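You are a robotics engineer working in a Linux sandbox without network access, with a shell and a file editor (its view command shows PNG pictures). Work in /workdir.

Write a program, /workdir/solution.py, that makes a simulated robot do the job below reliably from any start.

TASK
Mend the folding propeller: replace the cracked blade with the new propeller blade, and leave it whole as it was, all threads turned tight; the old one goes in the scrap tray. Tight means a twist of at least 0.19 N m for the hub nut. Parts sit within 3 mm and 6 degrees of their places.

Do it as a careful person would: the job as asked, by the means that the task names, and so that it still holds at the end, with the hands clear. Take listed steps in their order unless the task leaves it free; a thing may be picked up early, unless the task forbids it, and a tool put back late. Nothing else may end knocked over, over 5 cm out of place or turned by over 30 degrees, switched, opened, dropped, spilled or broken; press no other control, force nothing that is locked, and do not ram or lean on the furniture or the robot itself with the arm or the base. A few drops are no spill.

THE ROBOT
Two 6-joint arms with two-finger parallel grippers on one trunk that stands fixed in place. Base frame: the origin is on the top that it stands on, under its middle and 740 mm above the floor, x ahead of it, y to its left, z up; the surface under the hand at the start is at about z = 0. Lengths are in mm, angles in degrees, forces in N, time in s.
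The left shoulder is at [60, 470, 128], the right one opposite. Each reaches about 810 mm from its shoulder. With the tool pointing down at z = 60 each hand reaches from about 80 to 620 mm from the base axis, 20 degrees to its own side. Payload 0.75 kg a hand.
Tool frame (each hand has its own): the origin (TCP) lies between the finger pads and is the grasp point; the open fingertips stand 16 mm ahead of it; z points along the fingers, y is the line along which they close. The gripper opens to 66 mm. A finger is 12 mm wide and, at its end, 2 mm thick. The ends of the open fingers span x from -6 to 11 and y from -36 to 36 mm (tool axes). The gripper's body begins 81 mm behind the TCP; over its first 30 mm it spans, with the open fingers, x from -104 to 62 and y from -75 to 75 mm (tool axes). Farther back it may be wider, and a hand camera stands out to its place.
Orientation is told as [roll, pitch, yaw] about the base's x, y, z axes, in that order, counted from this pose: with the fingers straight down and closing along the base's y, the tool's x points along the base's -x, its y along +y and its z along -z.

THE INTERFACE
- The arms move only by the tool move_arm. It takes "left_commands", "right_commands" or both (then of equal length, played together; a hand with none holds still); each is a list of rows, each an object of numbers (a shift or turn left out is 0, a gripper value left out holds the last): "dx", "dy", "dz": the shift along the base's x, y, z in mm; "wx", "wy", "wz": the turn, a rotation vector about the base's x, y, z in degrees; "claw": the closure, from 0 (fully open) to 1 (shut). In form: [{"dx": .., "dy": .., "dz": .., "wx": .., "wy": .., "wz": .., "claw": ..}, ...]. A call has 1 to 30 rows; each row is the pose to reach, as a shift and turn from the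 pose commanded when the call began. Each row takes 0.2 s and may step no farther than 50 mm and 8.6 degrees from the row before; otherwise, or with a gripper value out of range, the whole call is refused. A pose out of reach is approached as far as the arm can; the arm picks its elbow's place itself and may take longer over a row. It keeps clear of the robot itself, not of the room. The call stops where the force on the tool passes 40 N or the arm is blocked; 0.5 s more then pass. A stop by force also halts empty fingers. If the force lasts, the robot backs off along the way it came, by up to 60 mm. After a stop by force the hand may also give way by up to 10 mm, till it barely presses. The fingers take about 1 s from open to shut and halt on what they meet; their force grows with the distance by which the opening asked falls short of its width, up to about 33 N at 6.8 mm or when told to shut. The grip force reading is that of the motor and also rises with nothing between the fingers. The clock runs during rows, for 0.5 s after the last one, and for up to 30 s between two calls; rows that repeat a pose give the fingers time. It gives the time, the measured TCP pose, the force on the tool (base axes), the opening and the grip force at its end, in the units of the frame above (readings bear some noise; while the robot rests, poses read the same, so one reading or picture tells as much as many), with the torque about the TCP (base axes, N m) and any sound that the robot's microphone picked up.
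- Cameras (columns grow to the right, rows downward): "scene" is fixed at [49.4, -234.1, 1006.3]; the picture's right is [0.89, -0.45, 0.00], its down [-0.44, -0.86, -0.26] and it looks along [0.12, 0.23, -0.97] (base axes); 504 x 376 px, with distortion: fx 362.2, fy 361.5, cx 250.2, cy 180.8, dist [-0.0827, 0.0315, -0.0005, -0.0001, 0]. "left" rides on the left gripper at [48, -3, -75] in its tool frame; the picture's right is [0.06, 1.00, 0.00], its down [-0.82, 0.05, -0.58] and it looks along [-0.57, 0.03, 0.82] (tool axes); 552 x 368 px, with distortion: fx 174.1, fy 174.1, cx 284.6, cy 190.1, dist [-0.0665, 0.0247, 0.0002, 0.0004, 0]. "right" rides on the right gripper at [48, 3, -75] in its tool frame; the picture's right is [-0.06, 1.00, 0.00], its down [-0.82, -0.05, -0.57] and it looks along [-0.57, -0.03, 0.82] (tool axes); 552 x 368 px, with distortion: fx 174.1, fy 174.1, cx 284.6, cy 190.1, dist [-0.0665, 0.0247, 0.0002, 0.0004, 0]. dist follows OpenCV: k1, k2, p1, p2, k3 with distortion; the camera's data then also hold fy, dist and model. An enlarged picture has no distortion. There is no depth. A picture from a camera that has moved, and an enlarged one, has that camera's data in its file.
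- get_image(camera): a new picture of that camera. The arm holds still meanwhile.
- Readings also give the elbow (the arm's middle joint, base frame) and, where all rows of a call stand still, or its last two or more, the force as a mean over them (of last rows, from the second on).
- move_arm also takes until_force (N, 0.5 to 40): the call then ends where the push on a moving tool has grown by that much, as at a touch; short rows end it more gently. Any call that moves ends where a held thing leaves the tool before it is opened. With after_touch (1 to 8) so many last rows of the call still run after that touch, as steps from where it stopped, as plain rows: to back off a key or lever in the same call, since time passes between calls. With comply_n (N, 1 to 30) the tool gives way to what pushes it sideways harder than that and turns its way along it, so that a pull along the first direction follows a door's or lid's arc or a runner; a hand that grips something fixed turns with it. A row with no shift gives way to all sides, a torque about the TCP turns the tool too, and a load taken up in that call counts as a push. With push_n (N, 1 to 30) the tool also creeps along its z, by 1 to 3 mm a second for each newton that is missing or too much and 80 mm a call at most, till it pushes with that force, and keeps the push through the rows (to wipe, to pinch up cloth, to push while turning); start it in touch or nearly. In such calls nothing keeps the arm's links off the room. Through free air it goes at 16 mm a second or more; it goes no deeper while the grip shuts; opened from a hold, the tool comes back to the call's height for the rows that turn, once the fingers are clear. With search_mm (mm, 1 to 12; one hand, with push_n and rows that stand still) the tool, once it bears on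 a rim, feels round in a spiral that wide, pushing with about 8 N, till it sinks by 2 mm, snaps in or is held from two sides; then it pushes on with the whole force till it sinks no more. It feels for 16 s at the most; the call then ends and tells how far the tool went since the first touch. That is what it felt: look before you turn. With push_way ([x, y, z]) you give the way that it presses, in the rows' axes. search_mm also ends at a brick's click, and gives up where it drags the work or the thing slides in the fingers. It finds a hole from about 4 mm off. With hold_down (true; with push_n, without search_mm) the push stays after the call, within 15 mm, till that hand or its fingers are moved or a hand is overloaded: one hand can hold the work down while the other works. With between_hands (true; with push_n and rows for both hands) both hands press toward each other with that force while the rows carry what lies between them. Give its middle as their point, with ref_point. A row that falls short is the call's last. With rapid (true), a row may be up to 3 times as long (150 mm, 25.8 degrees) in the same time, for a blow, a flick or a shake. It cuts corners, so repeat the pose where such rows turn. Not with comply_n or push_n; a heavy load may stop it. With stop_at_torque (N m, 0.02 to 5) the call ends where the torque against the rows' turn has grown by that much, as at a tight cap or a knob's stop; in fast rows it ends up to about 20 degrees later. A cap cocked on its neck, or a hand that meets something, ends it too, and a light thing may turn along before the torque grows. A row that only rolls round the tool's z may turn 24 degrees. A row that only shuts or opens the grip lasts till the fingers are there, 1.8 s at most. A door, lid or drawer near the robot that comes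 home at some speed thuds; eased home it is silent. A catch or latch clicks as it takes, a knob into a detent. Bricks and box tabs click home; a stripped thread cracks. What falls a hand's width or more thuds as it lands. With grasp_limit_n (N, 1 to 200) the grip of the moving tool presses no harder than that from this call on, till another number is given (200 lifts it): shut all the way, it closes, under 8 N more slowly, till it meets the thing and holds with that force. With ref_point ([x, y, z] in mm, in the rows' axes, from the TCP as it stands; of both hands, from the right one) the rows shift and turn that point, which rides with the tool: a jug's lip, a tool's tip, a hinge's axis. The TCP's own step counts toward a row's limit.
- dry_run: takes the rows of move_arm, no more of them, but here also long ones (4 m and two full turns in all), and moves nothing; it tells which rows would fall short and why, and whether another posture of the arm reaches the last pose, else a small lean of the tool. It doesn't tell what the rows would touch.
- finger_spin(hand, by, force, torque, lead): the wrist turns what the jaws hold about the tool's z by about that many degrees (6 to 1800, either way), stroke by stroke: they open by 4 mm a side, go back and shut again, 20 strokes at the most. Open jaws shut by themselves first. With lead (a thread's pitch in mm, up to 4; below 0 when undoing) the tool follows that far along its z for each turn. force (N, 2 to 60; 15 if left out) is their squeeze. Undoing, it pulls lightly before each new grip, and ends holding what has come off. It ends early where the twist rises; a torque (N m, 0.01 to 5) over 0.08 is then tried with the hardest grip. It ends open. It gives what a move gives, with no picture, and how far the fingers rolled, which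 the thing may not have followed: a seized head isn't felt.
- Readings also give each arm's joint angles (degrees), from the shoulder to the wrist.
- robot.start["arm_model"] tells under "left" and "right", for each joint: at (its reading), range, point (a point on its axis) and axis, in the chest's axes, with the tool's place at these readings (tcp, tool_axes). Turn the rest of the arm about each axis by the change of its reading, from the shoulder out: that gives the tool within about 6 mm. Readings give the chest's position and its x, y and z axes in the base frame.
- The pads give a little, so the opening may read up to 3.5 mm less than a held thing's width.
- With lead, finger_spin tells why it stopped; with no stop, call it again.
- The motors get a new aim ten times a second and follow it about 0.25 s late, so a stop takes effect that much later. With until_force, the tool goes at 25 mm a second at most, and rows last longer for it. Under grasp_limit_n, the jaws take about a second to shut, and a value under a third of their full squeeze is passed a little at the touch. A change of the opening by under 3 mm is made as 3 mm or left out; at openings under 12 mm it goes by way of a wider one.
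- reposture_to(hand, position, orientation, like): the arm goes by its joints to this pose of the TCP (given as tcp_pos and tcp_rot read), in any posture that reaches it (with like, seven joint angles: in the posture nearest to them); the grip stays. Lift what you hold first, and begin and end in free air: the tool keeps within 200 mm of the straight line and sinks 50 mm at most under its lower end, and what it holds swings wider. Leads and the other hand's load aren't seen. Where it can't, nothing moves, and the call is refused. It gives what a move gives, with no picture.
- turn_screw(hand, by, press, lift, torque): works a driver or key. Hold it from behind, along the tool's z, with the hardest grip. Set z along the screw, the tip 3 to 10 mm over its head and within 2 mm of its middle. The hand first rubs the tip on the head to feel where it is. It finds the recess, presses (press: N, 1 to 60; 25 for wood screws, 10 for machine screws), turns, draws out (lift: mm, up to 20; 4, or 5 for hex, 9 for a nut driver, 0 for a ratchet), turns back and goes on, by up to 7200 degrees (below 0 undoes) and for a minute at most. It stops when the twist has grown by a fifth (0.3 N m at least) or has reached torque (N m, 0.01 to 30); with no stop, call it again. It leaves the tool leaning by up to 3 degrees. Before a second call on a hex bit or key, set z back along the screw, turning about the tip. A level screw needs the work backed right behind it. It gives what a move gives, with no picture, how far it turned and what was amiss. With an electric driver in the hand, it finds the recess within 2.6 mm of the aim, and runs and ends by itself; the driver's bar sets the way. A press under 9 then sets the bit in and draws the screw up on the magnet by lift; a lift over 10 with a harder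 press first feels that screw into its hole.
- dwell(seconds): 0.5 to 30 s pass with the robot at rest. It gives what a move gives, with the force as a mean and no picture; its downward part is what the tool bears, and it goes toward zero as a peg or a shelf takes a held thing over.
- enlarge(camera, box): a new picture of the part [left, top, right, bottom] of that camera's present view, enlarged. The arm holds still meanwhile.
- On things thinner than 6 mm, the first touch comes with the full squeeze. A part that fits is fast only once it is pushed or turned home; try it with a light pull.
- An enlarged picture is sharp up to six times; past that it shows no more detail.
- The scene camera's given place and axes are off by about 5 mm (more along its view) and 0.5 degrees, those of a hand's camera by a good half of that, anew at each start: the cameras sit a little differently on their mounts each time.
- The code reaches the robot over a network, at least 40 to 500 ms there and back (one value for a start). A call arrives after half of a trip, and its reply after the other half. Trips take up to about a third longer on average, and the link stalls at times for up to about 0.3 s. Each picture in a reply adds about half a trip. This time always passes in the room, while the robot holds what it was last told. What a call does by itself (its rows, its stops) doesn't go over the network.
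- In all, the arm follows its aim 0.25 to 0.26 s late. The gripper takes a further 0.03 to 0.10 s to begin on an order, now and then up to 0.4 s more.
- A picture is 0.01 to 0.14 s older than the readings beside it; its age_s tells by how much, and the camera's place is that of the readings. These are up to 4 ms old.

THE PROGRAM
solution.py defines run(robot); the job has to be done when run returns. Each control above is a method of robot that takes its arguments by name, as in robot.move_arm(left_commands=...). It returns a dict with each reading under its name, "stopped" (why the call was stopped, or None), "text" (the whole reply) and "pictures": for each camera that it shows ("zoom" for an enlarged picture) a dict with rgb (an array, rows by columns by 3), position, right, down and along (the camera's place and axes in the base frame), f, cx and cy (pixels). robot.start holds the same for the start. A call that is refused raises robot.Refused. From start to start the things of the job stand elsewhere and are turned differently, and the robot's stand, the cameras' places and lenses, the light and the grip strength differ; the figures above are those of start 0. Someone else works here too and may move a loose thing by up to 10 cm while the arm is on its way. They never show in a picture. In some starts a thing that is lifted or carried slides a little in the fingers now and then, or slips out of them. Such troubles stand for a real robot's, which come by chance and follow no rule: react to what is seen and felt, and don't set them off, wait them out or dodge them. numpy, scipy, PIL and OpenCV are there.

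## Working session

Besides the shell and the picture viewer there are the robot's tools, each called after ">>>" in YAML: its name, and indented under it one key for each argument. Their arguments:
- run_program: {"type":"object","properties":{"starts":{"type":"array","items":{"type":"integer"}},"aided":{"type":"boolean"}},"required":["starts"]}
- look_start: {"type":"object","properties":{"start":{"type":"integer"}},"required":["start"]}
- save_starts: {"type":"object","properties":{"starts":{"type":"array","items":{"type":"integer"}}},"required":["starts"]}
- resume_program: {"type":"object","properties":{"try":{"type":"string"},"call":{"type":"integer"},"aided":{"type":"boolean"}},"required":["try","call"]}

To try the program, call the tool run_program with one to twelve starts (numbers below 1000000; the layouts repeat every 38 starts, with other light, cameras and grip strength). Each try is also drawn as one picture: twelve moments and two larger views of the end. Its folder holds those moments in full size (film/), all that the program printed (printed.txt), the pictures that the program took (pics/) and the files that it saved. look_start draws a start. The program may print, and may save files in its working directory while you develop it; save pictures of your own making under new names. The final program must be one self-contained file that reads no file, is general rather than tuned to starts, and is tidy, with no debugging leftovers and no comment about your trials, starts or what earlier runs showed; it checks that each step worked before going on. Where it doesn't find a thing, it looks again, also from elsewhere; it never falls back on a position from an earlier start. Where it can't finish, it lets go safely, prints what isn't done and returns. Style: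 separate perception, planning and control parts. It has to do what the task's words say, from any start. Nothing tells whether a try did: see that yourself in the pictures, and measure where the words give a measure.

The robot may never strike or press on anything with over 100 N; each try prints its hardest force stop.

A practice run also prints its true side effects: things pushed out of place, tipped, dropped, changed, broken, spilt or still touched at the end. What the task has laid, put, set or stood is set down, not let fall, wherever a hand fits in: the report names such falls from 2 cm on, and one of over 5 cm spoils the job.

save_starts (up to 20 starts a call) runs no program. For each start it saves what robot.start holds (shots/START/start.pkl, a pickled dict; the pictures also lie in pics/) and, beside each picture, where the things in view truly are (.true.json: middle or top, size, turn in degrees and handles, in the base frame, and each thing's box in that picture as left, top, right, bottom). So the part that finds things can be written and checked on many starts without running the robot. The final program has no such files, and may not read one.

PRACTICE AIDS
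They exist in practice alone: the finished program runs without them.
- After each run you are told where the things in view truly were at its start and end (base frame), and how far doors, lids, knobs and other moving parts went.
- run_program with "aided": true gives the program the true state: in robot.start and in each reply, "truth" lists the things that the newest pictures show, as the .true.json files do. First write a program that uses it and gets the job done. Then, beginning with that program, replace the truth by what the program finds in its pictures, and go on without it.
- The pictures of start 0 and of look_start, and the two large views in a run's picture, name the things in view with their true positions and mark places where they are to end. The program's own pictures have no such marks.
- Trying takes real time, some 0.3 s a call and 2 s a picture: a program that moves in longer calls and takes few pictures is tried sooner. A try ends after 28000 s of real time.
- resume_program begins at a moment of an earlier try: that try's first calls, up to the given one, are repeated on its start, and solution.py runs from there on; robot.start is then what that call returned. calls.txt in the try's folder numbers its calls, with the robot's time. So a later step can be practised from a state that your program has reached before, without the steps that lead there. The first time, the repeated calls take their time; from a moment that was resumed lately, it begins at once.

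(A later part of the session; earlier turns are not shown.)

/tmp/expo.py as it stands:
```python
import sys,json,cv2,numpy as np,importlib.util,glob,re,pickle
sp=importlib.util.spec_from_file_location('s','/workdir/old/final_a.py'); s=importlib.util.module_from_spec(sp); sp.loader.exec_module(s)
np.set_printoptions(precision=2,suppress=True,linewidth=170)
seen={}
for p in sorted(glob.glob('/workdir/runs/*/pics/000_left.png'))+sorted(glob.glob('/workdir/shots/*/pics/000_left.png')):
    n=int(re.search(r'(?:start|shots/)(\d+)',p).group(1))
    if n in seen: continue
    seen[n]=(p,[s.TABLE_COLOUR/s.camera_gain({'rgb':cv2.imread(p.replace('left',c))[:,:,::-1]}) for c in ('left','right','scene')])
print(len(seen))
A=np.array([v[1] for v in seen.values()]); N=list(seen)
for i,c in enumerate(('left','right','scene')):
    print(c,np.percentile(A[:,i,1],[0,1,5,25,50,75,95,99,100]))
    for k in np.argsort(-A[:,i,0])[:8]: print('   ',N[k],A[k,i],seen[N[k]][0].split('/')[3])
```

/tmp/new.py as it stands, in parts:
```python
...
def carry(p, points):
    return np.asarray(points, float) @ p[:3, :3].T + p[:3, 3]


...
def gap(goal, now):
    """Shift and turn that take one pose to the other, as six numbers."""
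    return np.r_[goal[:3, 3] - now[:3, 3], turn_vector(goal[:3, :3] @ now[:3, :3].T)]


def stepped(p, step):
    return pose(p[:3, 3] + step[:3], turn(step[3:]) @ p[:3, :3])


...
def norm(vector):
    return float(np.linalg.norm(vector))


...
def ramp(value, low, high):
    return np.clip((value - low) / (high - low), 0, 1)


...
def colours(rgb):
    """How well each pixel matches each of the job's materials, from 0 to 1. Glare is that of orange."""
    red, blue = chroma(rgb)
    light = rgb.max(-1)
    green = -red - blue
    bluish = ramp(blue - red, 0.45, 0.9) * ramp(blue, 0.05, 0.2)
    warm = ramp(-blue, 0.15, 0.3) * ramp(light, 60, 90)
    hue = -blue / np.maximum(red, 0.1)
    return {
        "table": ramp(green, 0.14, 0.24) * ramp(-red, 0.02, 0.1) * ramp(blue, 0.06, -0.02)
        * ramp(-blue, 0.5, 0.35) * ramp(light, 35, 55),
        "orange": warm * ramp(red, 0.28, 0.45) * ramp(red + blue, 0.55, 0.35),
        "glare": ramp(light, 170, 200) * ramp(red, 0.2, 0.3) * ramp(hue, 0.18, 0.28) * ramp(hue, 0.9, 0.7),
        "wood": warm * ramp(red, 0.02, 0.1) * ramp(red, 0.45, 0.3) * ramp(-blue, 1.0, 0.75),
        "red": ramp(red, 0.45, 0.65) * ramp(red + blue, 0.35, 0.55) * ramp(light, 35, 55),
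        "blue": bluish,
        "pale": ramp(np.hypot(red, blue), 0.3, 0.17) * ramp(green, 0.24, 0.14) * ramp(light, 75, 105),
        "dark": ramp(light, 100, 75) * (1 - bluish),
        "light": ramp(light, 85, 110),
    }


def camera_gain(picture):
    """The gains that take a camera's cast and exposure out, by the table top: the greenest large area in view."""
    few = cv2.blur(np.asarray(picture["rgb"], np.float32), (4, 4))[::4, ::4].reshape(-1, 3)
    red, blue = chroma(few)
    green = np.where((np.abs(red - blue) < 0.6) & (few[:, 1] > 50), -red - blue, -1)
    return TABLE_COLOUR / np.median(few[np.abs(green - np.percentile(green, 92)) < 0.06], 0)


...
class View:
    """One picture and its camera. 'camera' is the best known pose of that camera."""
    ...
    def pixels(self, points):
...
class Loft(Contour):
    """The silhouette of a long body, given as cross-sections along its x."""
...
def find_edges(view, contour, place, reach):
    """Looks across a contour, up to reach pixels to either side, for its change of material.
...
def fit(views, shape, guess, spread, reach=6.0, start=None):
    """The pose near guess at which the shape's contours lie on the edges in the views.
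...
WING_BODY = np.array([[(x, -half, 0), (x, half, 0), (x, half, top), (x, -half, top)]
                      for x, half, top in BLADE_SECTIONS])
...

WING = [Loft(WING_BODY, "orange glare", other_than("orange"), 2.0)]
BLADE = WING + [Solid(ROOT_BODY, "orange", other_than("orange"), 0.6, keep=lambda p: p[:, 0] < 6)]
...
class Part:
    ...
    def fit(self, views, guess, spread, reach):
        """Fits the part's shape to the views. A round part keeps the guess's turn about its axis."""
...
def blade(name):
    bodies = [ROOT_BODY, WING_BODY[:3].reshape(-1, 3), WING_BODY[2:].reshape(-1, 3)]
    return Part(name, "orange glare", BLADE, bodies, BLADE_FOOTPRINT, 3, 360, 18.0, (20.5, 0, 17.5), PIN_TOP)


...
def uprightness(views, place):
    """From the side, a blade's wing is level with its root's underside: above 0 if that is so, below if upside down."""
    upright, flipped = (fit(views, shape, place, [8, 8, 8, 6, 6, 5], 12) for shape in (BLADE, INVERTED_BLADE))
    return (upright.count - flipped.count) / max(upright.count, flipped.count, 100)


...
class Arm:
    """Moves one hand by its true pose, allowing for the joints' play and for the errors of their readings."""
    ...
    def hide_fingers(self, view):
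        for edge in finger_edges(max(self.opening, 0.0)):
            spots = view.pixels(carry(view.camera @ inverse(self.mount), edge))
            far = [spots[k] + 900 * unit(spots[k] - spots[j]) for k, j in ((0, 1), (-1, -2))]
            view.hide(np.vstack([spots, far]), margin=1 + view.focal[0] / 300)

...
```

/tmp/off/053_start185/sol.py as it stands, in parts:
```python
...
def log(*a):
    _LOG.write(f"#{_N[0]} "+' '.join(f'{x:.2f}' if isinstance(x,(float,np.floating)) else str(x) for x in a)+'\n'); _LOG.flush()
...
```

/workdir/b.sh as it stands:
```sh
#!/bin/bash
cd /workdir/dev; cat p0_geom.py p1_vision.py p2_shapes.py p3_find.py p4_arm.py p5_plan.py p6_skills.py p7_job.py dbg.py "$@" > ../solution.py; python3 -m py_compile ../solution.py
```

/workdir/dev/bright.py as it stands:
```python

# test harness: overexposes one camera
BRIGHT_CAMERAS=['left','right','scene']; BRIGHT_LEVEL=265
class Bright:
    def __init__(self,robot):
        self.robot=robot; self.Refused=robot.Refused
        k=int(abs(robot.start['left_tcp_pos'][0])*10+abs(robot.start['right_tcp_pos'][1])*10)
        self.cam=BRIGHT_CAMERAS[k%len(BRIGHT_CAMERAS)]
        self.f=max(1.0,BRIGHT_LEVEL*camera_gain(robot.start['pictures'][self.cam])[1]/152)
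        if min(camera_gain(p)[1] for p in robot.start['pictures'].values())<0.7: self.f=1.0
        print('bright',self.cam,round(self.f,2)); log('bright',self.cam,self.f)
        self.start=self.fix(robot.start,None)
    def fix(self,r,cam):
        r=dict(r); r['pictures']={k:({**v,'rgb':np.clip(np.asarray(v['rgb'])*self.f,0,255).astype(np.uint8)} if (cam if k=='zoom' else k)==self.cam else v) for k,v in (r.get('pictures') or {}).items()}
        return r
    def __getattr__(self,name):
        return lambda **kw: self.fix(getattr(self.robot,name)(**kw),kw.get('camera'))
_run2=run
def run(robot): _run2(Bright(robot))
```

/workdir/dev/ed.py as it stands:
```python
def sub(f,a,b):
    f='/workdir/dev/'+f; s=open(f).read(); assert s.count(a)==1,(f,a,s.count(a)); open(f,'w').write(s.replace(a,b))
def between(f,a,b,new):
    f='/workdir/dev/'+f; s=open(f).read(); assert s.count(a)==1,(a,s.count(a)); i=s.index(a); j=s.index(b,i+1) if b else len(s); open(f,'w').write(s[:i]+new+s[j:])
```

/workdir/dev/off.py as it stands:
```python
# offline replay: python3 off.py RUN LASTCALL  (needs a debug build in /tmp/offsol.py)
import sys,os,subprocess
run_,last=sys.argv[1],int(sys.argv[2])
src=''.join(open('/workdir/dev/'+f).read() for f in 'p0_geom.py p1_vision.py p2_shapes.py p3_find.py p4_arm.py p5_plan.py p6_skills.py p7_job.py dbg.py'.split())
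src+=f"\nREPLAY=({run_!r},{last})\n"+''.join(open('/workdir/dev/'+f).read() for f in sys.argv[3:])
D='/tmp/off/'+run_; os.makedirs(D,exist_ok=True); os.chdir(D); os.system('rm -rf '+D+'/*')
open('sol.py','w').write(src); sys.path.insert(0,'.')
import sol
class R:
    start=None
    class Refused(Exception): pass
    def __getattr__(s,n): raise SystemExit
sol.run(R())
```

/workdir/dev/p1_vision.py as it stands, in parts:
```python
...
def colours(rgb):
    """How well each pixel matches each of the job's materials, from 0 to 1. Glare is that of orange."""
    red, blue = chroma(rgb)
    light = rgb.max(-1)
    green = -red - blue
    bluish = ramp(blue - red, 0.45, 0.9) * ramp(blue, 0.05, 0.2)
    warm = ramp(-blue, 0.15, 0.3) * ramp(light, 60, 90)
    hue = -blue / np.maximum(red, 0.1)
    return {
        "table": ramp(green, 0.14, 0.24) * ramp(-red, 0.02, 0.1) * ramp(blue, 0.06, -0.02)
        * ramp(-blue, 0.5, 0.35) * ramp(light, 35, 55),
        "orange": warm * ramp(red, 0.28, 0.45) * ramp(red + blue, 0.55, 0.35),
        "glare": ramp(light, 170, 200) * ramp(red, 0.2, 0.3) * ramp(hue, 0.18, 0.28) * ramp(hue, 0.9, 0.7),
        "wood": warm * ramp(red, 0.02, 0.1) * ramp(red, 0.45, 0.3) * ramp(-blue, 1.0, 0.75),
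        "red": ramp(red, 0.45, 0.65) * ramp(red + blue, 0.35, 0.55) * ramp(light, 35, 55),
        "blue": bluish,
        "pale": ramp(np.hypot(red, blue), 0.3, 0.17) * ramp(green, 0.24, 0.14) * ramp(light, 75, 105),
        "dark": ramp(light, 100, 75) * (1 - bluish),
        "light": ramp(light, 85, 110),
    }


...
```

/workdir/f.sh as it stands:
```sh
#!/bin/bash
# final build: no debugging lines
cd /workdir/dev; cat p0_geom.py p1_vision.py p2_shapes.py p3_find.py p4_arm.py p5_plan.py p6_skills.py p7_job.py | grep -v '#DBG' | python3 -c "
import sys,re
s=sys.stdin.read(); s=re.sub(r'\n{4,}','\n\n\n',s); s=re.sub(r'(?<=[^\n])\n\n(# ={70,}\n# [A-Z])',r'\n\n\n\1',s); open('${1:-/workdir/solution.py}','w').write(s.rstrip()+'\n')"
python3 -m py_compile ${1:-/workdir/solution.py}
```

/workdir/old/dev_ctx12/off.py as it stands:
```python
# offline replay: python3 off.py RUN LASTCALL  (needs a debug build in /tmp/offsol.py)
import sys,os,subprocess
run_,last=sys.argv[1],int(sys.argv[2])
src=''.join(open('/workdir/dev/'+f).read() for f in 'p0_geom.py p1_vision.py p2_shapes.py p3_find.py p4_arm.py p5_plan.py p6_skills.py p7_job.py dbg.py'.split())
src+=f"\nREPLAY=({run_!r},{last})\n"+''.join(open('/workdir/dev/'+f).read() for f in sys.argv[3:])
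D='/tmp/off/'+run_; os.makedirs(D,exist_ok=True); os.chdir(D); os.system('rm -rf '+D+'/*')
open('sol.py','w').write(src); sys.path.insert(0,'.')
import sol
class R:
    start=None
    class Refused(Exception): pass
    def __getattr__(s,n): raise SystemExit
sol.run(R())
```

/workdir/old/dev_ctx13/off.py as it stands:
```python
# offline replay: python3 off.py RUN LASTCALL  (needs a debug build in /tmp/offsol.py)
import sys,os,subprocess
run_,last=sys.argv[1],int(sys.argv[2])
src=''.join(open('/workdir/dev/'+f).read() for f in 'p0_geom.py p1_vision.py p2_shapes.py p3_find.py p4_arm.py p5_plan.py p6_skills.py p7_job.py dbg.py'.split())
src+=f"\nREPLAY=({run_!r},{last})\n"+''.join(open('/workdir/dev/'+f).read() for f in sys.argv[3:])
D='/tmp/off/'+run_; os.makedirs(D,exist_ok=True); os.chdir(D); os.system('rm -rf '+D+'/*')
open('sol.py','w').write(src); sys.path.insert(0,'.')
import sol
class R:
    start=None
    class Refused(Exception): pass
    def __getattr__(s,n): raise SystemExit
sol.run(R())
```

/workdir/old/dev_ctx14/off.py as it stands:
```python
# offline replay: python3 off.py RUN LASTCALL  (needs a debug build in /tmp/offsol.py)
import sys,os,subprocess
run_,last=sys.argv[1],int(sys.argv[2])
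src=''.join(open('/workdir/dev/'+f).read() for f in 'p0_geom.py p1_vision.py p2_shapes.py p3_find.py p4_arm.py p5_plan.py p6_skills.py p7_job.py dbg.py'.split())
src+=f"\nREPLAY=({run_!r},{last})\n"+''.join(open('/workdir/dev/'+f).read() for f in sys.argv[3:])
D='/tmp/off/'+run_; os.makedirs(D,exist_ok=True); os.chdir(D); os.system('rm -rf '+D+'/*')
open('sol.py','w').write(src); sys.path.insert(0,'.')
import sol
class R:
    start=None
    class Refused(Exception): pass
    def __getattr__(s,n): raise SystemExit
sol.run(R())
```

```bash
cd /workdir/dev && cat > hook.py <<'E'

KEEP=False
_fif=find_in_fingers
def find_in_fingers(views, part, held):
    if part.name=='new blade': pickle.dump(([v.__dict__ for v in views],held),open(f'fif{_N[0]}.pkl','wb'))
    return _fif(views,part,held)
E
(python3 off.py 062_start1022 265 hook.py >/dev/null 2>&1 &  python3 off.py 061_start305 240 hook.py >/dev/null 2>&1; wait); ls /tmp/off/062_start1022 /tmp/off/061_start305 | tr '\n' ' '; tail -3 /tmp/off/061_start305/log.txt
cat > /tmp/fif.py <<'E'
import sys,cv2,numpy as np,importlib.util,glob,pickle
sp=importlib.util.spec_from_file_location('s','/tmp/new.py'); s=importlib.util.module_from_spec(sp); sp.loader.exec_module(s)
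np.set_printoptions(precision=2,suppress=True,linewidth=170)
def load(f):
    ds,held=pickle.load(open(f,'rb')); vs=[]
    for d in ds: v=s.View.__new__(s.View); v.__dict__.update(d); vs.append(v)
    return vs,held
def draw(v,P,box=(225,150,345,330),k=4):
    im=np.clip(v.image,0,255).astype(np.uint8)[:,:,::-1].copy(); im[v.hidden>0]=im[v.hidden>0]*0.7+np.array([40,0,0])
    x0,y0,x1,y1=box; im=cv2.resize(im[y0:y1,x0:x1],None,fx=k,fy=k,interpolation=cv2.INTER_CUBIC)
    if P is not None:
      for c in s.BLADE:
        pts,sp_,n,w=s.find_edges(v,c,P,2.0)
        for u,e,ww in zip(v.pixels(s.carry(P,pts)),sp_,w):
            cv2.circle(im,tuple(np.round((u+0.5-(x0,y0))*k).astype(int)),1,(255,0,255),-1)
            if ww>0.3: cv2.circle(im,tuple(np.round((e+0.5-(x0,y0))*k).astype(int)),1,(0,255,0),-1)
    return im
if __name__=='__main__':
    vs,held=load(sys.argv[1]); b=s.blade('b')
    f=b.fit(vs,held,[3,1,3,1,4,1],5); print(s.gap(f.pose,held),f.support,f.doubt)
    cv2.imwrite('/tmp/m.png',np.hstack([draw(vs[0],None,k=3),draw(vs[0],held,k=3),draw(vs[0],f.pose,k=3)]))
E
cd /workdir && ./f.sh /tmp/new.py && python3 /tmp/fif.py /tmp/off/062_start1022/fif220.pkl
```

```text
/tmp/off/061_start305: fif213.pkl fif216.pkl fif219.pkl fif222.pkl fif231.pkl fif234.pkl fif237.pkl log.txt rec.pkl room.png sol.py  /tmp/off/062_start1022: fif217.pkl fif220.pkl fif223.pkl fif226.pkl fif235.pkl fif243.pkl fif251.pkl fif259.pkl fif262.pkl log.txt rec.pkl room.png sol.py #237 bearing [-0.13  0.52  0.05 -0.32  0.06  0.11] 0.94 522 [0.04 0.13 0.07 0.2  0.07 0.05]
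#237 slid left [174.44 -40.91  78.57  -2.06   1.39 -89.23] F [0.9, -6.1, 12.6] T [0.4, 0.21, -0.01] w 16.10 g 33.10 t 345.70
#237    miss [-0.26 -3.33  1.99 -0.12 -0.27  0.42]
[-0.46  0.04  1.69 -0.19 -3.69  0.11] 0.8310344827586207 [0.05 0.04 0.19 0.48 0.18 0.12]
```

View /tmp/m.png

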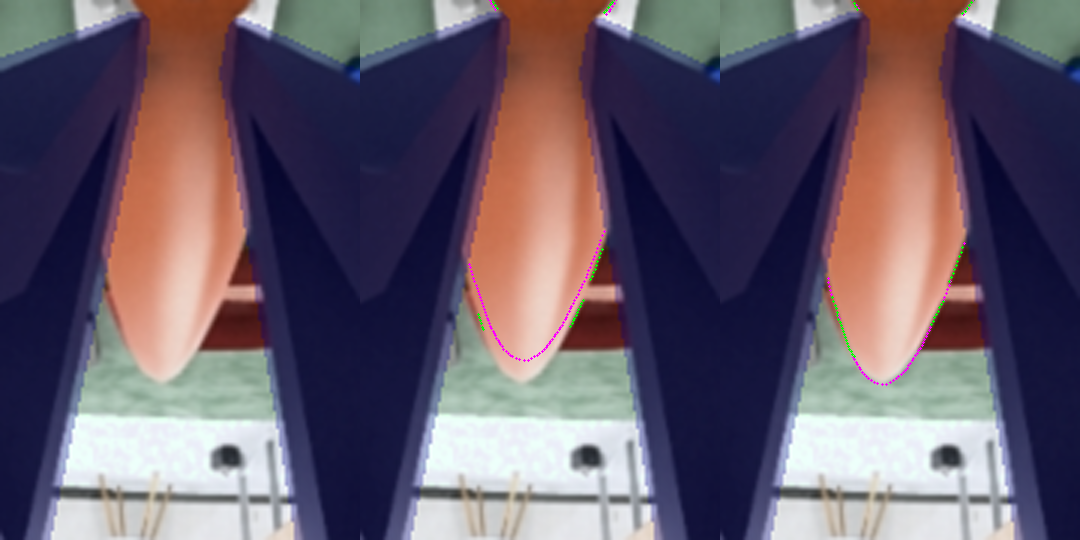

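```bash
cd /workdir && cat > /tmp/coll.py <<'E'
import sys,re,glob,pickle,cv2,numpy as np,importlib.util,os
sp=importlib.util.spec_from_file_location('s','/tmp/new.py'); s=importlib.util.module_from_spec(sp); sp.loader.exec_module(s)
os.makedirs('/tmp/held',exist_ok=True)
def un(p): return {**p,'rgb':cv2.imdecode(np.frombuffer(p['rgb'],np.uint8),1)}
for D in sorted(sum([glob.glob(f'/workdir/runs/{p}_start*') for p in sys.argv[1:]],[])):
    R=pickle.load(open(D+'/rec.pkl','rb')); out=[]; side=None
    for l in open(D+'/log.txt'):
        m=re.match(r'#(\d+) shut on (new|cracked) blade (\w+)',l)
        if m: side=m.group(3); prev=None
        m=re.match(r'#(\d+) load (new|cracked) blade \[[^\]]*\] \[([^\]]*)\]',l)
        if m:
            n=int(m.group(1)); d,pl=pickle.load(open(f'{D}/v{n:03d}_load.pkl','rb'))
            held=s.stepped(pl[0],-np.array(m.group(3).split(),float))
            if R[n-1][0]!='get_image': continue
            tr=[t for t in R[n-1][2].get('truth') or [] if 'centre' in t and 'blade' in t['name'] and 'rest' not in t['name']]
            out.append(dict(n=n,name=m.group(2),side=side,wide=R[n-1][2]['pictures'][side],zoom=R[n][2]['pictures']['zoom'],start=R[0][2]['pictures'][side],cam=d['camera'],held=held,found=pl[0],w=R[n-1][2][side+'_gripper_width'],truth=tr))
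    pickle.dump(out,open('/tmp/held/'+os.path.basename(D)+'.pkl','wb'))
E
python3 /tmp/coll.py 054 055 056 057 061 062; ls /tmp/held | wc -l
cat > /tmp/hev.py <<'E'
import sys,re,glob,pickle,cv2,numpy as np,importlib.util,os
sp=importlib.util.spec_from_file_location('s',sys.argv[1]); s=importlib.util.module_from_spec(sp); sp.loader.exec_module(s)
np.set_printoptions(precision=2,suppress=True,linewidth=170)
def un(p): return {**p,'rgb':cv2.imdecode(np.frombuffer(p['rgb'],np.uint8),1)}
class A: pass
def views(c):
    g=s.camera_gain(un(c['start'])); vs=[s.View(un(c[k]),g) for k in ('wide','zoom')]
    a=A(); a.opening=c['w']; a.mount=c['cam']
    for v in vs: v.camera=c['cam']; s.Arm.hide_fingers(a,v)
    return vs
if __name__=='__main__':
  res={}
  for f in sorted(glob.glob('/tmp/held/*.pkl')):
    for c in pickle.load(open(f,'rb')):
        b=s.blade('b'); fit=b.fit(views(c),c['held'],[3,1,3,1,4,1],5)
        res[os.path.basename(f)[:-4],c['n'],c['name'],c['side']]=(s.gap(fit.pose,c['held']),fit.support,fit.doubt,fit.pose)
  pickle.dump(res,open(sys.argv[2],'wb'))
E
python3 - <<'E'
s=open('/tmp/new.py').read()
a='''        "wood": warm'''
s=s.replace(a,'''        "sheen": ramp(light, 150, 180) * ramp(red, 0.07, 0.13) * ramp(hue, 0.25, 0.35) * ramp(hue, 1.1, 0.9),\n'''+a)
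s=s.replace('Loft(WING_BODY, "orange glare"','Loft(WING_BODY, "orange glare sheen"')
open('/tmp/new2.py','w').write(s)
E
(OMP_NUM_THREADS=1 python3 /tmp/hev.py /tmp/new.py /tmp/r1.pkl & OMP_NUM_THREADS=1 python3 /tmp/hev.py /tmp/new2.py /tmp/r2.pkl; wait)
cat > /tmp/cmp.py <<'E'
import pickle,numpy as np,sys
np.set_printoptions(precision=2,suppress=True,linewidth=170)
A,B=(pickle.load(open(f,'rb')) for f in sys.argv[1:3])
for nm in ('new','cracked'):
    K=[k for k in A if k[2]==nm]
    for R in (A,B): print(nm,len(K),'support',np.percentile([R[k][1] for k in K],[5,25,50,75]),'doubt',np.percentile([R[k][2][4] for k in K],[25,50,75,90,95]),'|dpitch|',np.percentile([abs(R[k][0][4]) for k in K],[50,75,90,95,99]))
for k in A:
    if abs(A[k][0][4]-B[k][0][4])>1.0: print(k,'old',round(A[k][0][4],1),round(A[k][2][4],2),round(A[k][1],2),'new',round(B[k][0][4],1),round(B[k][2][4],2),round(B[k][1],2))
E
python3 /tmp/cmp.py /tmp/r1.pkl /tmp/r2.pkl
```

```text
0Traceback (most recent call last):
  File "/tmp/coll.py", line 16, in <module>
    out.append(dict(n=n,name=m.group(2),side=side,wide=R[n-1][2]['pictures'][side],zoom=R[n][2]['pictures']['zoom'],start=R[0][2]['pictures'][side],cam=d['camera'],held=held,found=pl[0],w=R[n-1][2][side+'_gripper_width'],truth=tr))
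                                                                                                                                                                                            ~~~~~~~~~^^^^^^^^^^^^^^^^^^^^^^^
KeyError: 'right_gripper_width'
Traceback (most recent call last):
  File "/tmp/cmp.py", line 6, in <module>
    for R in (A,B): print(nm,len(K),'support',np.percentile([R[k][1] for k in K],[5,25,50,75]),'doubt',np.percentile([R[k][2][4] for k in K],[25,50,75,90,95]),'|dpitch|',np.percentile([abs(R[k][0][4]) for k in K],[50,75,90,95,99]))
                                              ~~~~~~~~~~~~~^^^^^^^^^^^^^^^^^^^^^^^^^^^^^^^^^^^
IndexError: index -1 is out of bounds for axis 0 with size 0
```

```bash
cd /workdir && sed -i "s/w=R\[n-1\]\[2\]\[side+'_gripper_width'\]/w=next(R[k][2][side+'_gripper_width'] for k in range(n,0,-1) if side+'_gripper_width' in R[k][2])/" /tmp/coll.py && python3 /tmp/coll.py 054 055 056 057 061 062; ls /tmp/held | wc -l; (OMP_NUM_THREADS=1 python3 /tmp/hev.py /tmp/new.py /tmp/r1.pkl & OMP_NUM_THREADS=1 python3 /tmp/hev.py /tmp/new2.py /tmp/r2.pkl; wait); python3 /tmp/cmp.py /tmp/r1.pkl /tmp/r2.pkl 2>&1 | tail -40
```

```text
62
new 460 support [0.55 0.68 0.74 0.82] doubt [0.14 0.17 0.2  0.41 1.05] |dpitch| [0.14 0.3  0.71 2.24 4.82]
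new 460 support [0.56 0.72 0.79 0.87] doubt [0.11 0.13 0.16 0.27 0.89] |dpitch| [0.2  0.33 0.73 2.44 5.64]
cracked 125 support [0.66 0.75 0.85 0.91] doubt [0.29 0.34 0.44 0.51 0.56] |dpitch| [0.53 0.88 1.24 1.45 4.12]
cracked 125 support [0.66 0.75 0.86 0.92] doubt [0.29 0.34 0.44 0.51 0.55] |dpitch| [0.51 0.84 1.24 1.45 4.12]
('055_start205', 219, 'new', 'left') old -1.6 0.6 0.53 new 0.1 0.17 0.63
('057_start235', 216, 'new', 'left') old 2.4 0.18 0.63 new 0.6 0.15 0.75
('057_start235', 225, 'new', 'left') old -0.6 0.19 0.62 new -1.8 0.16 0.77
('057_start235', 228, 'new', 'left') old 0.9 0.17 0.61 new -0.8 0.14 0.75
('061_start304', 215, 'new', 'left') old 1.2 0.15 0.84 new -0.5 0.17 0.83
('061_start304', 221, 'new', 'left') old -0.1 0.17 0.61 new -2.2 0.21 0.59
('061_start304', 230, 'new', 'left') old -0.4 0.15 0.65 new -2.2 0.22 0.61
('061_start304', 235, 'new', 'left') old -0.0 0.15 0.64 new -1.6 0.2 0.62
('061_start304', 256, 'new', 'left') old 0.0 0.16 0.63 new -1.9 0.23 0.58
('061_start304', 264, 'new', 'left') old 0.1 0.18 0.63 new -1.8 0.22 0.55
('061_start304', 272, 'new', 'left') old 0.3 0.17 0.77 new -1.7 0.3 0.69
('061_start305', 263, 'new', 'left') old 1.5 0.55 0.48 new 2.9 0.26 0.52
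('061_start305', 274, 'new', 'left') old 1.5 1.11 0.51 new 3.2 0.2 0.55
('062_start1022', 251, 'new', 'left') old 4.7 1.28 0.71 new 7.1 0.1 0.97
('062_start1022', 259, 'new', 'left') old 4.8 1.36 0.71 new 6.9 0.1 0.95
```

```bash
cd /workdir/dev && python3 - <<'E'
from ed import *
sub('p1_vision.py','''        "wood": warm''','''        "sheen": ramp(light, 150, 180) * ramp(red, 0.07, 0.13) * ramp(hue, 0.25, 0.35) * ramp(hue, 1.1, 0.9),
        "wood": warm''')
sub('p1_vision.py','from 0 to 1. Glare is that of orange.','from 0 to 1. Glare and sheen are those of orange.')
sub('p2_shapes.py','Loft(WING_BODY, "orange glare"','Loft(WING_BODY, "orange glare sheen"')
E
cd /workdir && ./f.sh /tmp/new2.py && cat > /tmp/reg.py <<'E'
import sys,re,glob,pickle,cv2,numpy as np,importlib.util,os
def mod(p):
    sp=importlib.util.spec_from_file_location('s',p); s=importlib.util.module_from_spec(sp); sp.loader.exec_module(s); return s
M=[mod('/tmp/new.py'),mod('/tmp/new2.py')]
np.set_printoptions(precision=2,suppress=True,linewidth=170)
out={}
for D in sorted(glob.glob('/workdir/runs/05[4-7]_start*')+glob.glob('/workdir/runs/06[12]_start*')):
    for l in open(D+'/log.txt'):
        m=re.match(r'#(\d+) (wing |find new|close new|seat new|uprightness|in tray)',l)
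        if not m: continue
        tag={'wing':'wing','find':'find','clos':'close','seat':'seat','upri':'side','in t':'intray'}[m.group(2)[:4]]
        d,pl=pickle.load(open(f'{D}/v{int(m.group(1)):03d}_{tag}.pkl','rb'))
        if not pl: continue
        r=[]
        for s in M:
            v=s.View.__new__(s.View); v.__dict__.update(d); v.image=v.image.astype(np.float32)
            if tag=='side': r.append(s.uprightness([v],pl[0])); continue
            r.append(s.fit([v],s.WING if tag=='wing' else s.BLADE,pl[0],[1,1,2,1,2,4] if tag in('wing','seat') else [8,8,4,1,1,5],8))
        if tag=='side': print(D[-8:],'side',r); continue
        g=M[0].gap(r[1].pose,r[0].pose); out.setdefault(tag,[]).append([r[0].support,r[1].support,np.linalg.norm(g[:3]),np.linalg.norm(g[3:])])
for t,a in out.items():
    a=np.array(a); print(t,len(a),'support old',np.percentile(a[:,0],[0,10,50]),'new',np.percentile(a[:,1],[0,10,50]),'worst loss',(a[:,1]-a[:,0]).min().round(2),'shift',np.percentile(a[:,2],[50,90,100]),'turn',np.percentile(a[:,3],[50,90,100]))
E
python3 /tmp/reg.py
```

```text
start198 side [0.31088082901554404, 0.31088082901554404]
start301 side [0.41363636363636364, 0.41363636363636364]
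intray 62 support old [0.82 0.97 0.98] new [0.82 0.97 0.98] worst loss 0.0 shift [0.   0.01 0.06] turn [0.   0.   0.15]
find 190 support old [0.43 0.88 0.99] new [0.45 0.88 0.99] worst loss -0.04 shift [0.   0.05 0.45] turn [0.   0.05 1.21]
close 64 support old [0.67 0.75 0.85] new [0.67 0.75 0.85] worst loss 0.0 shift [0.   0.   0.01] turn [0.   0.   0.02]
seat 67 support old [0.56 0.59 0.77] new [0.56 0.59 0.77] worst loss -0.02 shift [0.   0.   0.03] turn [0.   0.   0.05]
wing 74 support old [0.1  0.77 0.89] new [0.1  0.78 0.96] worst loss -0.02 shift [0.07 0.33 0.87] turn [0.06 0.3  0.99]
```

```bash
cd /workdir && sed -i 's/np.argsort(-A\[:,i,0\])\[:8\]/np.argsort(A[:,i,1])[:3]/' /tmp/expo.py && python3 /tmp/expo.py && python3 - <<'E'
s=open('/workdir/dev/bright.py').read()
s=s.replace("BRIGHT_CAMERAS=['left','right','scene']","BRIGHT_CAMERAS=['left']")
s=s.replace("<0.7: self.f=1.0","<0.7 or max(camera_gain(p)[1] for p in robot.start['pictures'].values())>1.7: self.f=1.0")
open('/workdir/dev/bright.py','w').write(s)
E
./b.sh bright.py
```

```text
284
left [ 73.38 110.24 122.   134.08 147.09 158.97 178.13 191.73 252.62]
    1017 [57.   73.38 62.69] 059_start1017
    120 [69.88 87.56 73.19] 044_start120
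    148 [ 86.06 109.25  96.75] 048_start148
right [ 99.62 107.85 118.15 129.73 137.59 148.05 160.96 176.52 181.5 ]
    123 [79.38 99.62 83.44] 044_start123
    87 [ 78.56 102.69  89.19] 026_start87
    224 [ 78.81 103.75  84.94] 056_start224
scene [ 71.25  97.8  108.06 122.5  132.5  141.78 158.25 170.02 190.94]
    220 [57.62 71.25 61.75] 056_start220
    51 [74.62 90.69 74.56] 026_start51
    226 [67.   91.   78.94] 056_start226
```

>>> run_program:
  starts: [1017,220,310,311,312,313,314,315,316,317]
  aided: true

```text
start 1017: the program ran to its end; ended at 627 s after 450 calls; force stops 0; side effects: none; picture: runs/063_start1017/film.png
truly, at the start (base frame, mm): propeller blade middle [146.0, 313.0, 28.0], turned 16.0 degrees; propeller blade middle [165.0, 153.0, 49.0], turned 90.0 degrees; clamp bar middle [165.0, 50.0, 57.0], turned -90.0 degrees; spinner middle [165.0, 50.0, 85.0], turned -90.0 degrees; cracked blade middle [165.0, -53.0, 49.0], turned -90.0 degrees; scrap tray top [245.0, -279.0, 4.0], turned -115.0 degrees; leaflet middle [514.0, 61.0, 133.0], turned -79.0 degrees; blade rest middle [145.0, 313.0, 12.0], turned -74.0 degrees; parts bin middle [500.0, 390.0, 30.0], turned -90.0 degrees; scrap tray middle [245.0, -279.0, 14.0], turned -115.0 degrees; field case middle [520.0, -380.0, 38.0], turned -90.0 degrees; parts bin middle [500.0, 560.0, 30.0], turned -90.0 degrees
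truly, at the end (base frame, mm): propeller blade middle [165.0, -53.0, 49.0], turned -90.0 degrees; propeller blade middle [165.0, 153.0, 49.0], turned 90.0 degrees; clamp bar middle [166.0, 50.0, 57.0], turned -90.0 degrees; spinner middle [165.0, 50.0, 85.0], turned -104.0 degrees; cracked blade middle [249.0, -275.0, 8.0], turned -25.0 degrees; scrap tray top [245.0, -279.0, 4.0], turned -115.0 degrees; field case middle [520.0, -380.0, 38.0], turned -90.0 degrees; parts bin middle [500.0, 390.0, 30.0], turned -90.0 degrees; parts bin middle [500.0, 560.0, 30.0], turned -90.0 degrees; scrap tray middle [245.0, -279.0, 14.0], turned -115.0 degrees; blade rest middle [145.0, 313.0, 12.0], turned -74.0 degrees
bright left 1.0
The propeller is mended.

start 220: the program ran to its end; ended at 568 s after 439 calls; force stops 0; side effects: none; picture: runs/063_start220/film.png
truly, at the start (base frame, mm): propeller blade middle [134.0, 251.0, 28.0], turned -5.0 degrees; propeller blade middle [165.0, 103.0, 49.0], turned 90.0 degrees; clamp bar middle [165.0, 0.0, 57.0], turned -90.0 degrees; spinner middle [165.0, 0.0, 85.0], turned -90.0 degrees; cracked blade middle [165.0, -103.0, 49.0], turned -90.0 degrees; scrap tray top [185.0, -233.0, 4.0], turned -71.0 degrees; leaflet middle [460.0, -9.0, 133.0], turned -91.0 degrees; scrap tray middle [185.0, -233.0, 14.0], turned -71.0 degrees; blade rest middle [133.0, 251.0, 12.0], turned -95.0 degrees; parts bin middle [500.0, 340.0, 30.0], turned -90.0 degrees
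truly, at the end (base frame, mm): propeller blade middle [165.0, -102.0, 49.0], turned -90.0 degrees; propeller blade middle [165.0, 103.0, 49.0], turned 90.0 degrees; clamp bar middle [166.0, 0.0, 57.0], turned -90.0 degrees; spinner middle [165.0, 0.0, 85.0], turned -89.0 degrees; cracked blade middle [183.0, -231.0, 8.0], turned -161.0 degrees; scrap tray top [185.0, -233.0, 4.0], turned -71.0 degrees; field case middle [520.0, -430.0, 38.0], turned -90.0 degrees; parts bin middle [500.0, 340.0, 30.0], turned -90.0 degrees; scrap tray middle [185.0, -233.0, 14.0], turned -71.0 degrees; blade rest middle [133.0, 251.0, 12.0], turned -95.0 degrees
bright left 1.0
The propeller is mended.

start 310: the program ran to its end; ended at 675 s after 395 calls; force stops 0; side effects: none; picture: runs/063_start310/film.png
truly, at the start (base frame, mm): propeller blade middle [254.0, 351.0, 28.0], turned 16.0 degrees; propeller blade middle [165.0, 203.0, 49.0], turned 90.0 degrees; clamp bar middle [165.0, 100.0, 57.0], turned -90.0 degrees; spinner middle [165.0, 100.0, 85.0], turned -90.0 degrees; cracked blade middle [165.0, -3.0, 49.0], turned -90.0 degrees; scrap tray top [254.0, -230.0, 4.0], turned -79.0 degrees; field case middle [520.0, -330.0, 38.0], turned -90.0 degrees; scrap tray middle [254.0, -230.0, 14.0], turned -79.0 degrees; blade rest middle [252.0, 350.0, 12.0], turned -74.0 degrees; parts bin middle [500.0, 440.0, 30.0], turned -90.0 degrees; leaflet middle [505.0, 80.0, 133.0], turned -87.0 degrees
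truly, at the end (base frame, mm): propeller blade middle [165.0, -3.0, 49.0], turned -90.0 degrees; propeller blade middle [165.0, 203.0, 49.0], turned 90.0 degrees; clamp bar middle [165.0, 100.0, 58.0], turned -90.0 degrees; hub nut middle [165.0, 100.0, 77.0], turned -51.0 degrees; spinner middle [257.0, -40.0, 23.0], turned -79.0 degrees; cracked blade middle [254.0, -225.0, 8.0], turned -170.0 degrees; scrap tray top [254.0, -230.0, 4.0], turned -79.0 degrees; blade rest middle [252.0, 350.0, 12.0], turned -74.0 degrees; parts bin middle [500.0, 440.0, 30.0], turned -90.0 degrees; parts bin middle [500.0, 610.0, 30.0], turned -90.0 degrees; field case middle [520.0, -330.0, 38.0], turned -90.0 degrees; scrap tray middle [254.0, -230.0, 14.0], turned -79.0 degrees
bright left 1.99
Could not fit the new blade: the new blade is not on its seat.
Could not turn the hub nut tight: the right hand cannot reach [160.  98. 123.].
Could not turn the hub nut tight: the right hand cannot reach [160.  98. 123.].
Could not turn the hub nut tight: the right hand cannot reach [160.  98. 123.].
Could not turn the hub nut tight: the right hand cannot reach [160.  98. 123.].
Could not turn the hub nut tight: the right hand cannot reach [160.  98. 123.].
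Could not turn the hub nut tight: the right hand cannot reach [160.  98. 123.].
Could not turn the hub nut tight: the right hand cannot reach [160.  98. 123.].
Could not turn the hub nut tight: the right hand cannot reach [160.  98. 123.].
Could not turn the hub nut tight: the right hand cannot reach [160.  98. 123.].
Not done: turn the hub nut tight; press the spinner on.

start 311: the program ran to its end; ended at 722 s after 486 calls; force stops 0; side effects: none; picture: runs/063_start311/film.png
truly, at the start (base frame, mm): propeller blade middle [181.0, 297.0, 28.0], turned 26.0 degrees; propeller blade middle [215.0, 103.0, 49.0], turned 90.0 degrees; clamp bar middle [215.0, 0.0, 57.0], turned -90.0 degrees; spinner middle [215.0, 0.0, 85.0], turned -90.0 degrees; cracked blade middle [215.0, -103.0, 49.0], turned -90.0 degrees; scrap tray top [293.0, -344.0, 4.0], turned -75.0 degrees; leaflet middle [517.0, 2.0, 133.0], turned -98.0 degrees; scrap tray middle [293.0, -344.0, 14.0], turned -75.0 degrees; blade rest middle [179.0, 297.0, 12.0], turned -64.0 degrees; parts bin middle [550.0, 340.0, 30.0], turned -90.0 degrees; field case middle [570.0, -430.0, 38.0], turned -90.0 degrees
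truly, at the end (base frame, mm): propeller blade middle [215.0, -102.0, 49.0], turned -90.0 degrees; propeller blade middle [215.0, 103.0, 49.0], turned 90.0 degrees; clamp bar middle [215.0, -1.0, 57.0], turned -90.0 degrees; spinner middle [215.0, 0.0, 85.0], turned -90.0 degrees; cracked blade middle [293.0, -341.0, 8.0], turned -165.0 degrees; scrap tray top [293.0, -344.0, 4.0], turned -75.0 degrees; scrap tray middle [293.0, -344.0, 14.0], turned -75.0 degrees; parts bin middle [550.0, 510.0, 30.0], turned -90.0 degrees; field case middle [570.0, -430.0, 38.0], turned -90.0 degrees; blade rest middle [179.0, 297.0, 12.0], turned -64.0 degrees; parts bin middle [550.0, 340.0, 30.0], turned -90.0 degrees
bright left 1.59
The propeller is mended.

start 312: the program ran to its end; ended at 629 s after 494 calls; force stops 0; side effects: none; picture: runs/063_start312/film.png
truly, at the start (base frame, mm): propeller blade middle [102.0, 305.0, 28.0], turned 17.0 degrees; propeller blade middle [115.0, 103.0, 49.0], turned 90.0 degrees; clamp bar middle [115.0, 0.0, 57.0], turned -90.0 degrees; spinner middle [115.0, 0.0, 85.0], turned -90.0 degrees; cracked blade middle [115.0, -103.0, 49.0], turned -90.0 degrees; scrap tray top [231.0, 6.0, 4.0], turned -167.0 degrees; field case middle [470.0, -430.0, 38.0], turned -90.0 degrees; parts bin middle [450.0, 340.0, 30.0], turned -90.0 degrees; parts bin middle [450.0, 510.0, 30.0], turned -90.0 degrees; blade rest middle [101.0, 304.0, 12.0], turned -73.0 degrees; leaflet middle [452.0, 7.0, 133.0], turned -81.0 degrees
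truly, at the end (base frame, mm): propeller blade middle [115.0, -102.0, 49.0], turned -90.0 degrees; propeller blade middle [115.0, 103.0, 49.0], turned 90.0 degrees; clamp bar middle [115.0, 0.0, 57.0], turned -90.0 degrees; spinner middle [115.0, 0.0, 85.0], turned -90.0 degrees; cracked blade middle [231.0, 2.0, 8.0], turned -77.0 degrees; scrap tray top [231.0, 5.0, 4.0], turned -167.0 degrees; field case middle [470.0, -430.0, 38.0], turned -90.0 degrees; parts bin middle [450.0, 510.0, 30.0], turned -90.0 degrees; parts bin middle [450.0, 340.0, 30.0], turned -90.0 degrees; blade rest middle [101.0, 304.0, 12.0], turned -73.0 degrees
bright left 2.09
Could not fit the new blade: the new blade is not on its seat.
The propeller is mended.

start 313: the program ran to its end; ended at 832 s after 524 calls; force stops 0; side effects: none; picture: runs/063_start313/film.png
truly, at the start (base frame, mm): propeller blade middle [202.0, 305.0, 28.0], turned -34.0 degrees; propeller blade middle [215.0, 103.0, 49.0], turned 90.0 degrees; clamp bar middle [215.0, 0.0, 57.0], turned -90.0 degrees; spinner middle [215.0, 0.0, 85.0], turned -90.0 degrees; cracked blade middle [215.0, -103.0, 49.0], turned -90.0 degrees; scrap tray top [246.0, -296.0, 4.0], turned -101.0 degrees; leaflet middle [516.0, -3.0, 133.0], turned -83.0 degrees; scrap tray middle [246.0, -296.0, 14.0], turned -101.0 degrees; blade rest middle [200.0, 306.0, 12.0], turned -124.0 degrees; parts bin middle [550.0, 340.0, 30.0], turned -90.0 degrees; copper link middle [-20.0, -200.0, 8.0], turned -90.0 degrees; field case middle [570.0, -430.0, 38.0], turned -90.0 degrees
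truly, at the end (base frame, mm): propeller blade middle [215.0, -103.0, 49.0], turned -90.0 degrees; propeller blade middle [215.0, 103.0, 49.0], turned 90.0 degrees; clamp bar middle [215.0, 0.0, 57.0], turned -90.0 degrees; spinner middle [215.0, 0.0, 85.0], turned -90.0 degrees; cracked blade middle [243.0, -294.0, 8.0], turned -12.0 degrees; scrap tray top [247.0, -295.0, 4.0], turned -101.0 degrees; scrap tray middle [247.0, -295.0, 14.0], turned -101.0 degrees; parts bin middle [550.0, 510.0, 30.0], turned -90.0 degrees; field case middle [570.0, -430.0, 38.0], turned -90.0 degrees; blade rest middle [200.0, 306.0, 12.0], turned -124.0 degrees; parts bin middle [550.0, 340.0, 30.0], turned -90.0 degrees
bright left 1.77
Could not fit the new blade: the new blade is not where it was.
Could not fit the new blade: the new blade is not where it was.
Could not fit the new blade: the new blade is not where it was.
Could not fit the new blade: the new blade is not where it was.
Could not fit the new blade: the new blade is not where it was.
Could not fit the new blade: the new blade is not on its seat.
The propeller is mended.

start 314: the program ran to its end; ended at 604 s after 461 calls; force stops 0; side effects: none; picture: runs/063_start314/film.png
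truly, at the start (base frame, mm): propeller blade middle [193.0, 237.0, 28.0], turned -7.0 degrees; propeller blade middle [215.0, 53.0, 49.0], turned 90.0 degrees; clamp bar middle [215.0, -50.0, 57.0], turned -90.0 degrees; spinner middle [215.0, -50.0, 85.0], turned -90.0 degrees; cracked blade middle [215.0, -153.0, 49.0], turned -90.0 degrees; scrap tray top [301.0, -392.0, 4.0], turned -79.0 degrees; leaflet middle [433.0, -45.0, 133.0], turned -94.0 degrees; scrap tray middle [301.0, -392.0, 14.0], turned -79.0 degrees; blade rest middle [191.0, 237.0, 12.0], turned -97.0 degrees; parts bin middle [550.0, 290.0, 30.0], turned -90.0 degrees; field case middle [570.0, -480.0, 38.0], turned -90.0 degrees; copper link middle [-20.0, -250.0, 8.0], turned -90.0 degrees
truly, at the end (base frame, mm): propeller blade middle [215.0, -153.0, 49.0], turned -90.0 degrees; propeller blade middle [215.0, 53.0, 49.0], turned 90.0 degrees; clamp bar middle [215.0, -50.0, 57.0], turned -91.0 degrees; spinner middle [215.0, -50.0, 85.0], turned -1.0 degrees; cracked blade middle [301.0, -388.0, 8.0], turned -170.0 degrees; scrap tray top [301.0, -392.0, 4.0], turned -79.0 degrees; scrap tray middle [301.0, -392.0, 14.0], turned -79.0 degrees; field case middle [570.0, -480.0, 38.0], turned -90.0 degrees; parts bin middle [550.0, 460.0, 30.0], turned -90.0 degrees; blade rest middle [191.0, 237.0, 12.0], turned -97.0 degrees; parts bin middle [550.0, 290.0, 30.0], turned -90.0 degrees
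bright left 2.05
Could not fit the new blade: the new blade is not on its seat.
The propeller is mended.

start 315: the program ran to its end; ended at 757 s after 479 calls; force stops 0; side effects: none; picture: runs/063_start315/film.png
truly, at the start (base frame, mm): propeller blade middle [132.0, 295.0, 28.0], turned -5.0 degrees; propeller blade middle [165.0, 103.0, 49.0], turned 90.0 degrees; clamp bar middle [165.0, 0.0, 57.0], turned -90.0 degrees; spinner middle [165.0, 0.0, 85.0], turned -90.0 degrees; cracked blade middle [165.0, -103.0, 49.0], turned -90.0 degrees; scrap tray top [189.0, -308.0, 4.0], turned -94.0 degrees; leaflet middle [438.0, -3.0, 133.0], turned -102.0 degrees; scrap tray middle [189.0, -308.0, 14.0], turned -94.0 degrees; blade rest middle [131.0, 295.0, 12.0], turned -95.0 degrees; parts bin middle [500.0, 340.0, 30.0], turned -90.0 degrees; field case middle [520.0, -430.0, 38.0], turned -90.0 degrees
truly, at the end (base frame, mm): propeller blade middle [165.0, -103.0, 49.0], turned -90.0 degrees; propeller blade middle [165.0, 103.0, 49.0], turned 90.0 degrees; clamp bar middle [165.0, -1.0, 57.0], turned -90.0 degrees; spinner middle [165.0, 0.0, 85.0], turned -90.0 degrees; cracked blade middle [187.0, -307.0, 8.0], turned 175.0 degrees; scrap tray top [189.0, -308.0, 4.0], turned -94.0 degrees; field case middle [520.0, -430.0, 38.0], turned -90.0 degrees; parts bin middle [500.0, 510.0, 30.0], turned -90.0 degrees; scrap tray middle [189.0, -308.0, 14.0], turned -94.0 degrees; parts bin middle [500.0, 340.0, 30.0], turned -90.0 degrees; blade rest middle [131.0, 295.0, 12.0], turned -95.0 degrees
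bright left 2.04
The propeller is mended.

start 316: the program ran to its end; ended at 669 s after 507 calls; force stops 0; side effects: none; picture: runs/063_start316/film.png
truly, at the start (base frame, mm): propeller blade middle [305.0, 370.0, 28.0], turned -11.0 degrees; propeller blade middle [215.0, 153.0, 49.0], turned 90.0 degrees; clamp bar middle [215.0, 50.0, 57.0], turned -90.0 degrees; spinner middle [215.0, 50.0, 85.0], turned -90.0 degrees; cracked blade middle [215.0, -53.0, 49.0], turned -90.0 degrees; scrap tray top [178.0, -285.0, 4.0], turned -94.0 degrees; leaflet middle [468.0, 54.0, 133.0], turned -82.0 degrees; blade rest middle [303.0, 370.0, 12.0], turned -101.0 degrees; parts bin middle [550.0, 390.0, 30.0], turned -90.0 degrees; scrap tray middle [178.0, -285.0, 14.0], turned -94.0 degrees; parts bin middle [550.0, 560.0, 30.0], turned -90.0 degrees; field case middle [570.0, -380.0, 38.0], turned -90.0 degrees; copper link middle [-20.0, -150.0, 8.0], turned -90.0 degrees
truly, at the end (base frame, mm): propeller blade middle [215.0, -53.0, 49.0], turned -90.0 degrees; propeller blade middle [215.0, 153.0, 49.0], turned 90.0 degrees; clamp bar middle [215.0, 50.0, 57.0], turned -90.0 degrees; spinner middle [215.0, 50.0, 85.0], turned -78.0 degrees; cracked blade middle [177.0, -280.0, 8.0], turned 175.0 degrees; scrap tray top [178.0, -285.0, 4.0], turned -94.0 degrees; blade rest middle [303.0, 370.0, 12.0], turned -101.0 degrees; parts bin middle [550.0, 390.0, 30.0], turned -90.0 degrees; parts bin middle [550.0, 560.0, 30.0], turned -90.0 degrees; field case middle [570.0, -380.0, 38.0], turned -90.0 degrees; scrap tray middle [178.0, -285.0, 14.0], turned -94.0 degrees
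bright left 2.14
The propeller is mended.

start 317: the program ran to its end; ended at 630 s after 445 calls; force stops 0; side effects: none; picture: runs/063_start317/film.png
truly, at the start (base frame, mm): propeller blade middle [254.0, 292.0, 28.0], turned -9.0 degrees; propeller blade middle [165.0, 103.0, 49.0], turned 90.0 degrees; clamp bar middle [165.0, 0.0, 57.0], turned -90.0 degrees; spinner middle [165.0, 0.0, 85.0], turned -90.0 degrees; cracked blade middle [165.0, -103.0, 49.0], turned -90.0 degrees; scrap tray top [174.0, -297.0, 4.0], turned -128.0 degrees; blade rest middle [252.0, 293.0, 12.0], turned -99.0 degrees; leaflet middle [521.0, 35.0, 133.0], turned -92.0 degrees; scrap tray middle [174.0, -297.0, 14.0], turned -128.0 degrees; parts bin middle [500.0, 340.0, 30.0], turned -90.0 degrees; field case middle [520.0, -430.0, 38.0], turned -90.0 degrees
truly, at the end (base frame, mm): propeller blade middle [165.0, -103.0, 49.0], turned -90.0 degrees; propeller blade middle [165.0, 103.0, 49.0], turned 90.0 degrees; clamp bar middle [165.0, 0.0, 57.0], turned -91.0 degrees; spinner middle [165.0, 0.0, 85.0], turned -90.0 degrees; cracked blade middle [176.0, -296.0, 8.0], turned -38.0 degrees; scrap tray top [174.0, -297.0, 4.0], turned -128.0 degrees; field case middle [520.0, -430.0, 38.0], turned -90.0 degrees; parts bin middle [500.0, 510.0, 30.0], turned -90.0 degrees; blade rest middle [252.0, 293.0, 12.0], turned -99.0 degrees; parts bin middle [500.0, 340.0, 30.0], turned -90.0 degrees; scrap tray middle [174.0, -297.0, 14.0], turned -128.0 degrees
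bright left 1.61
The propeller is mended.
```

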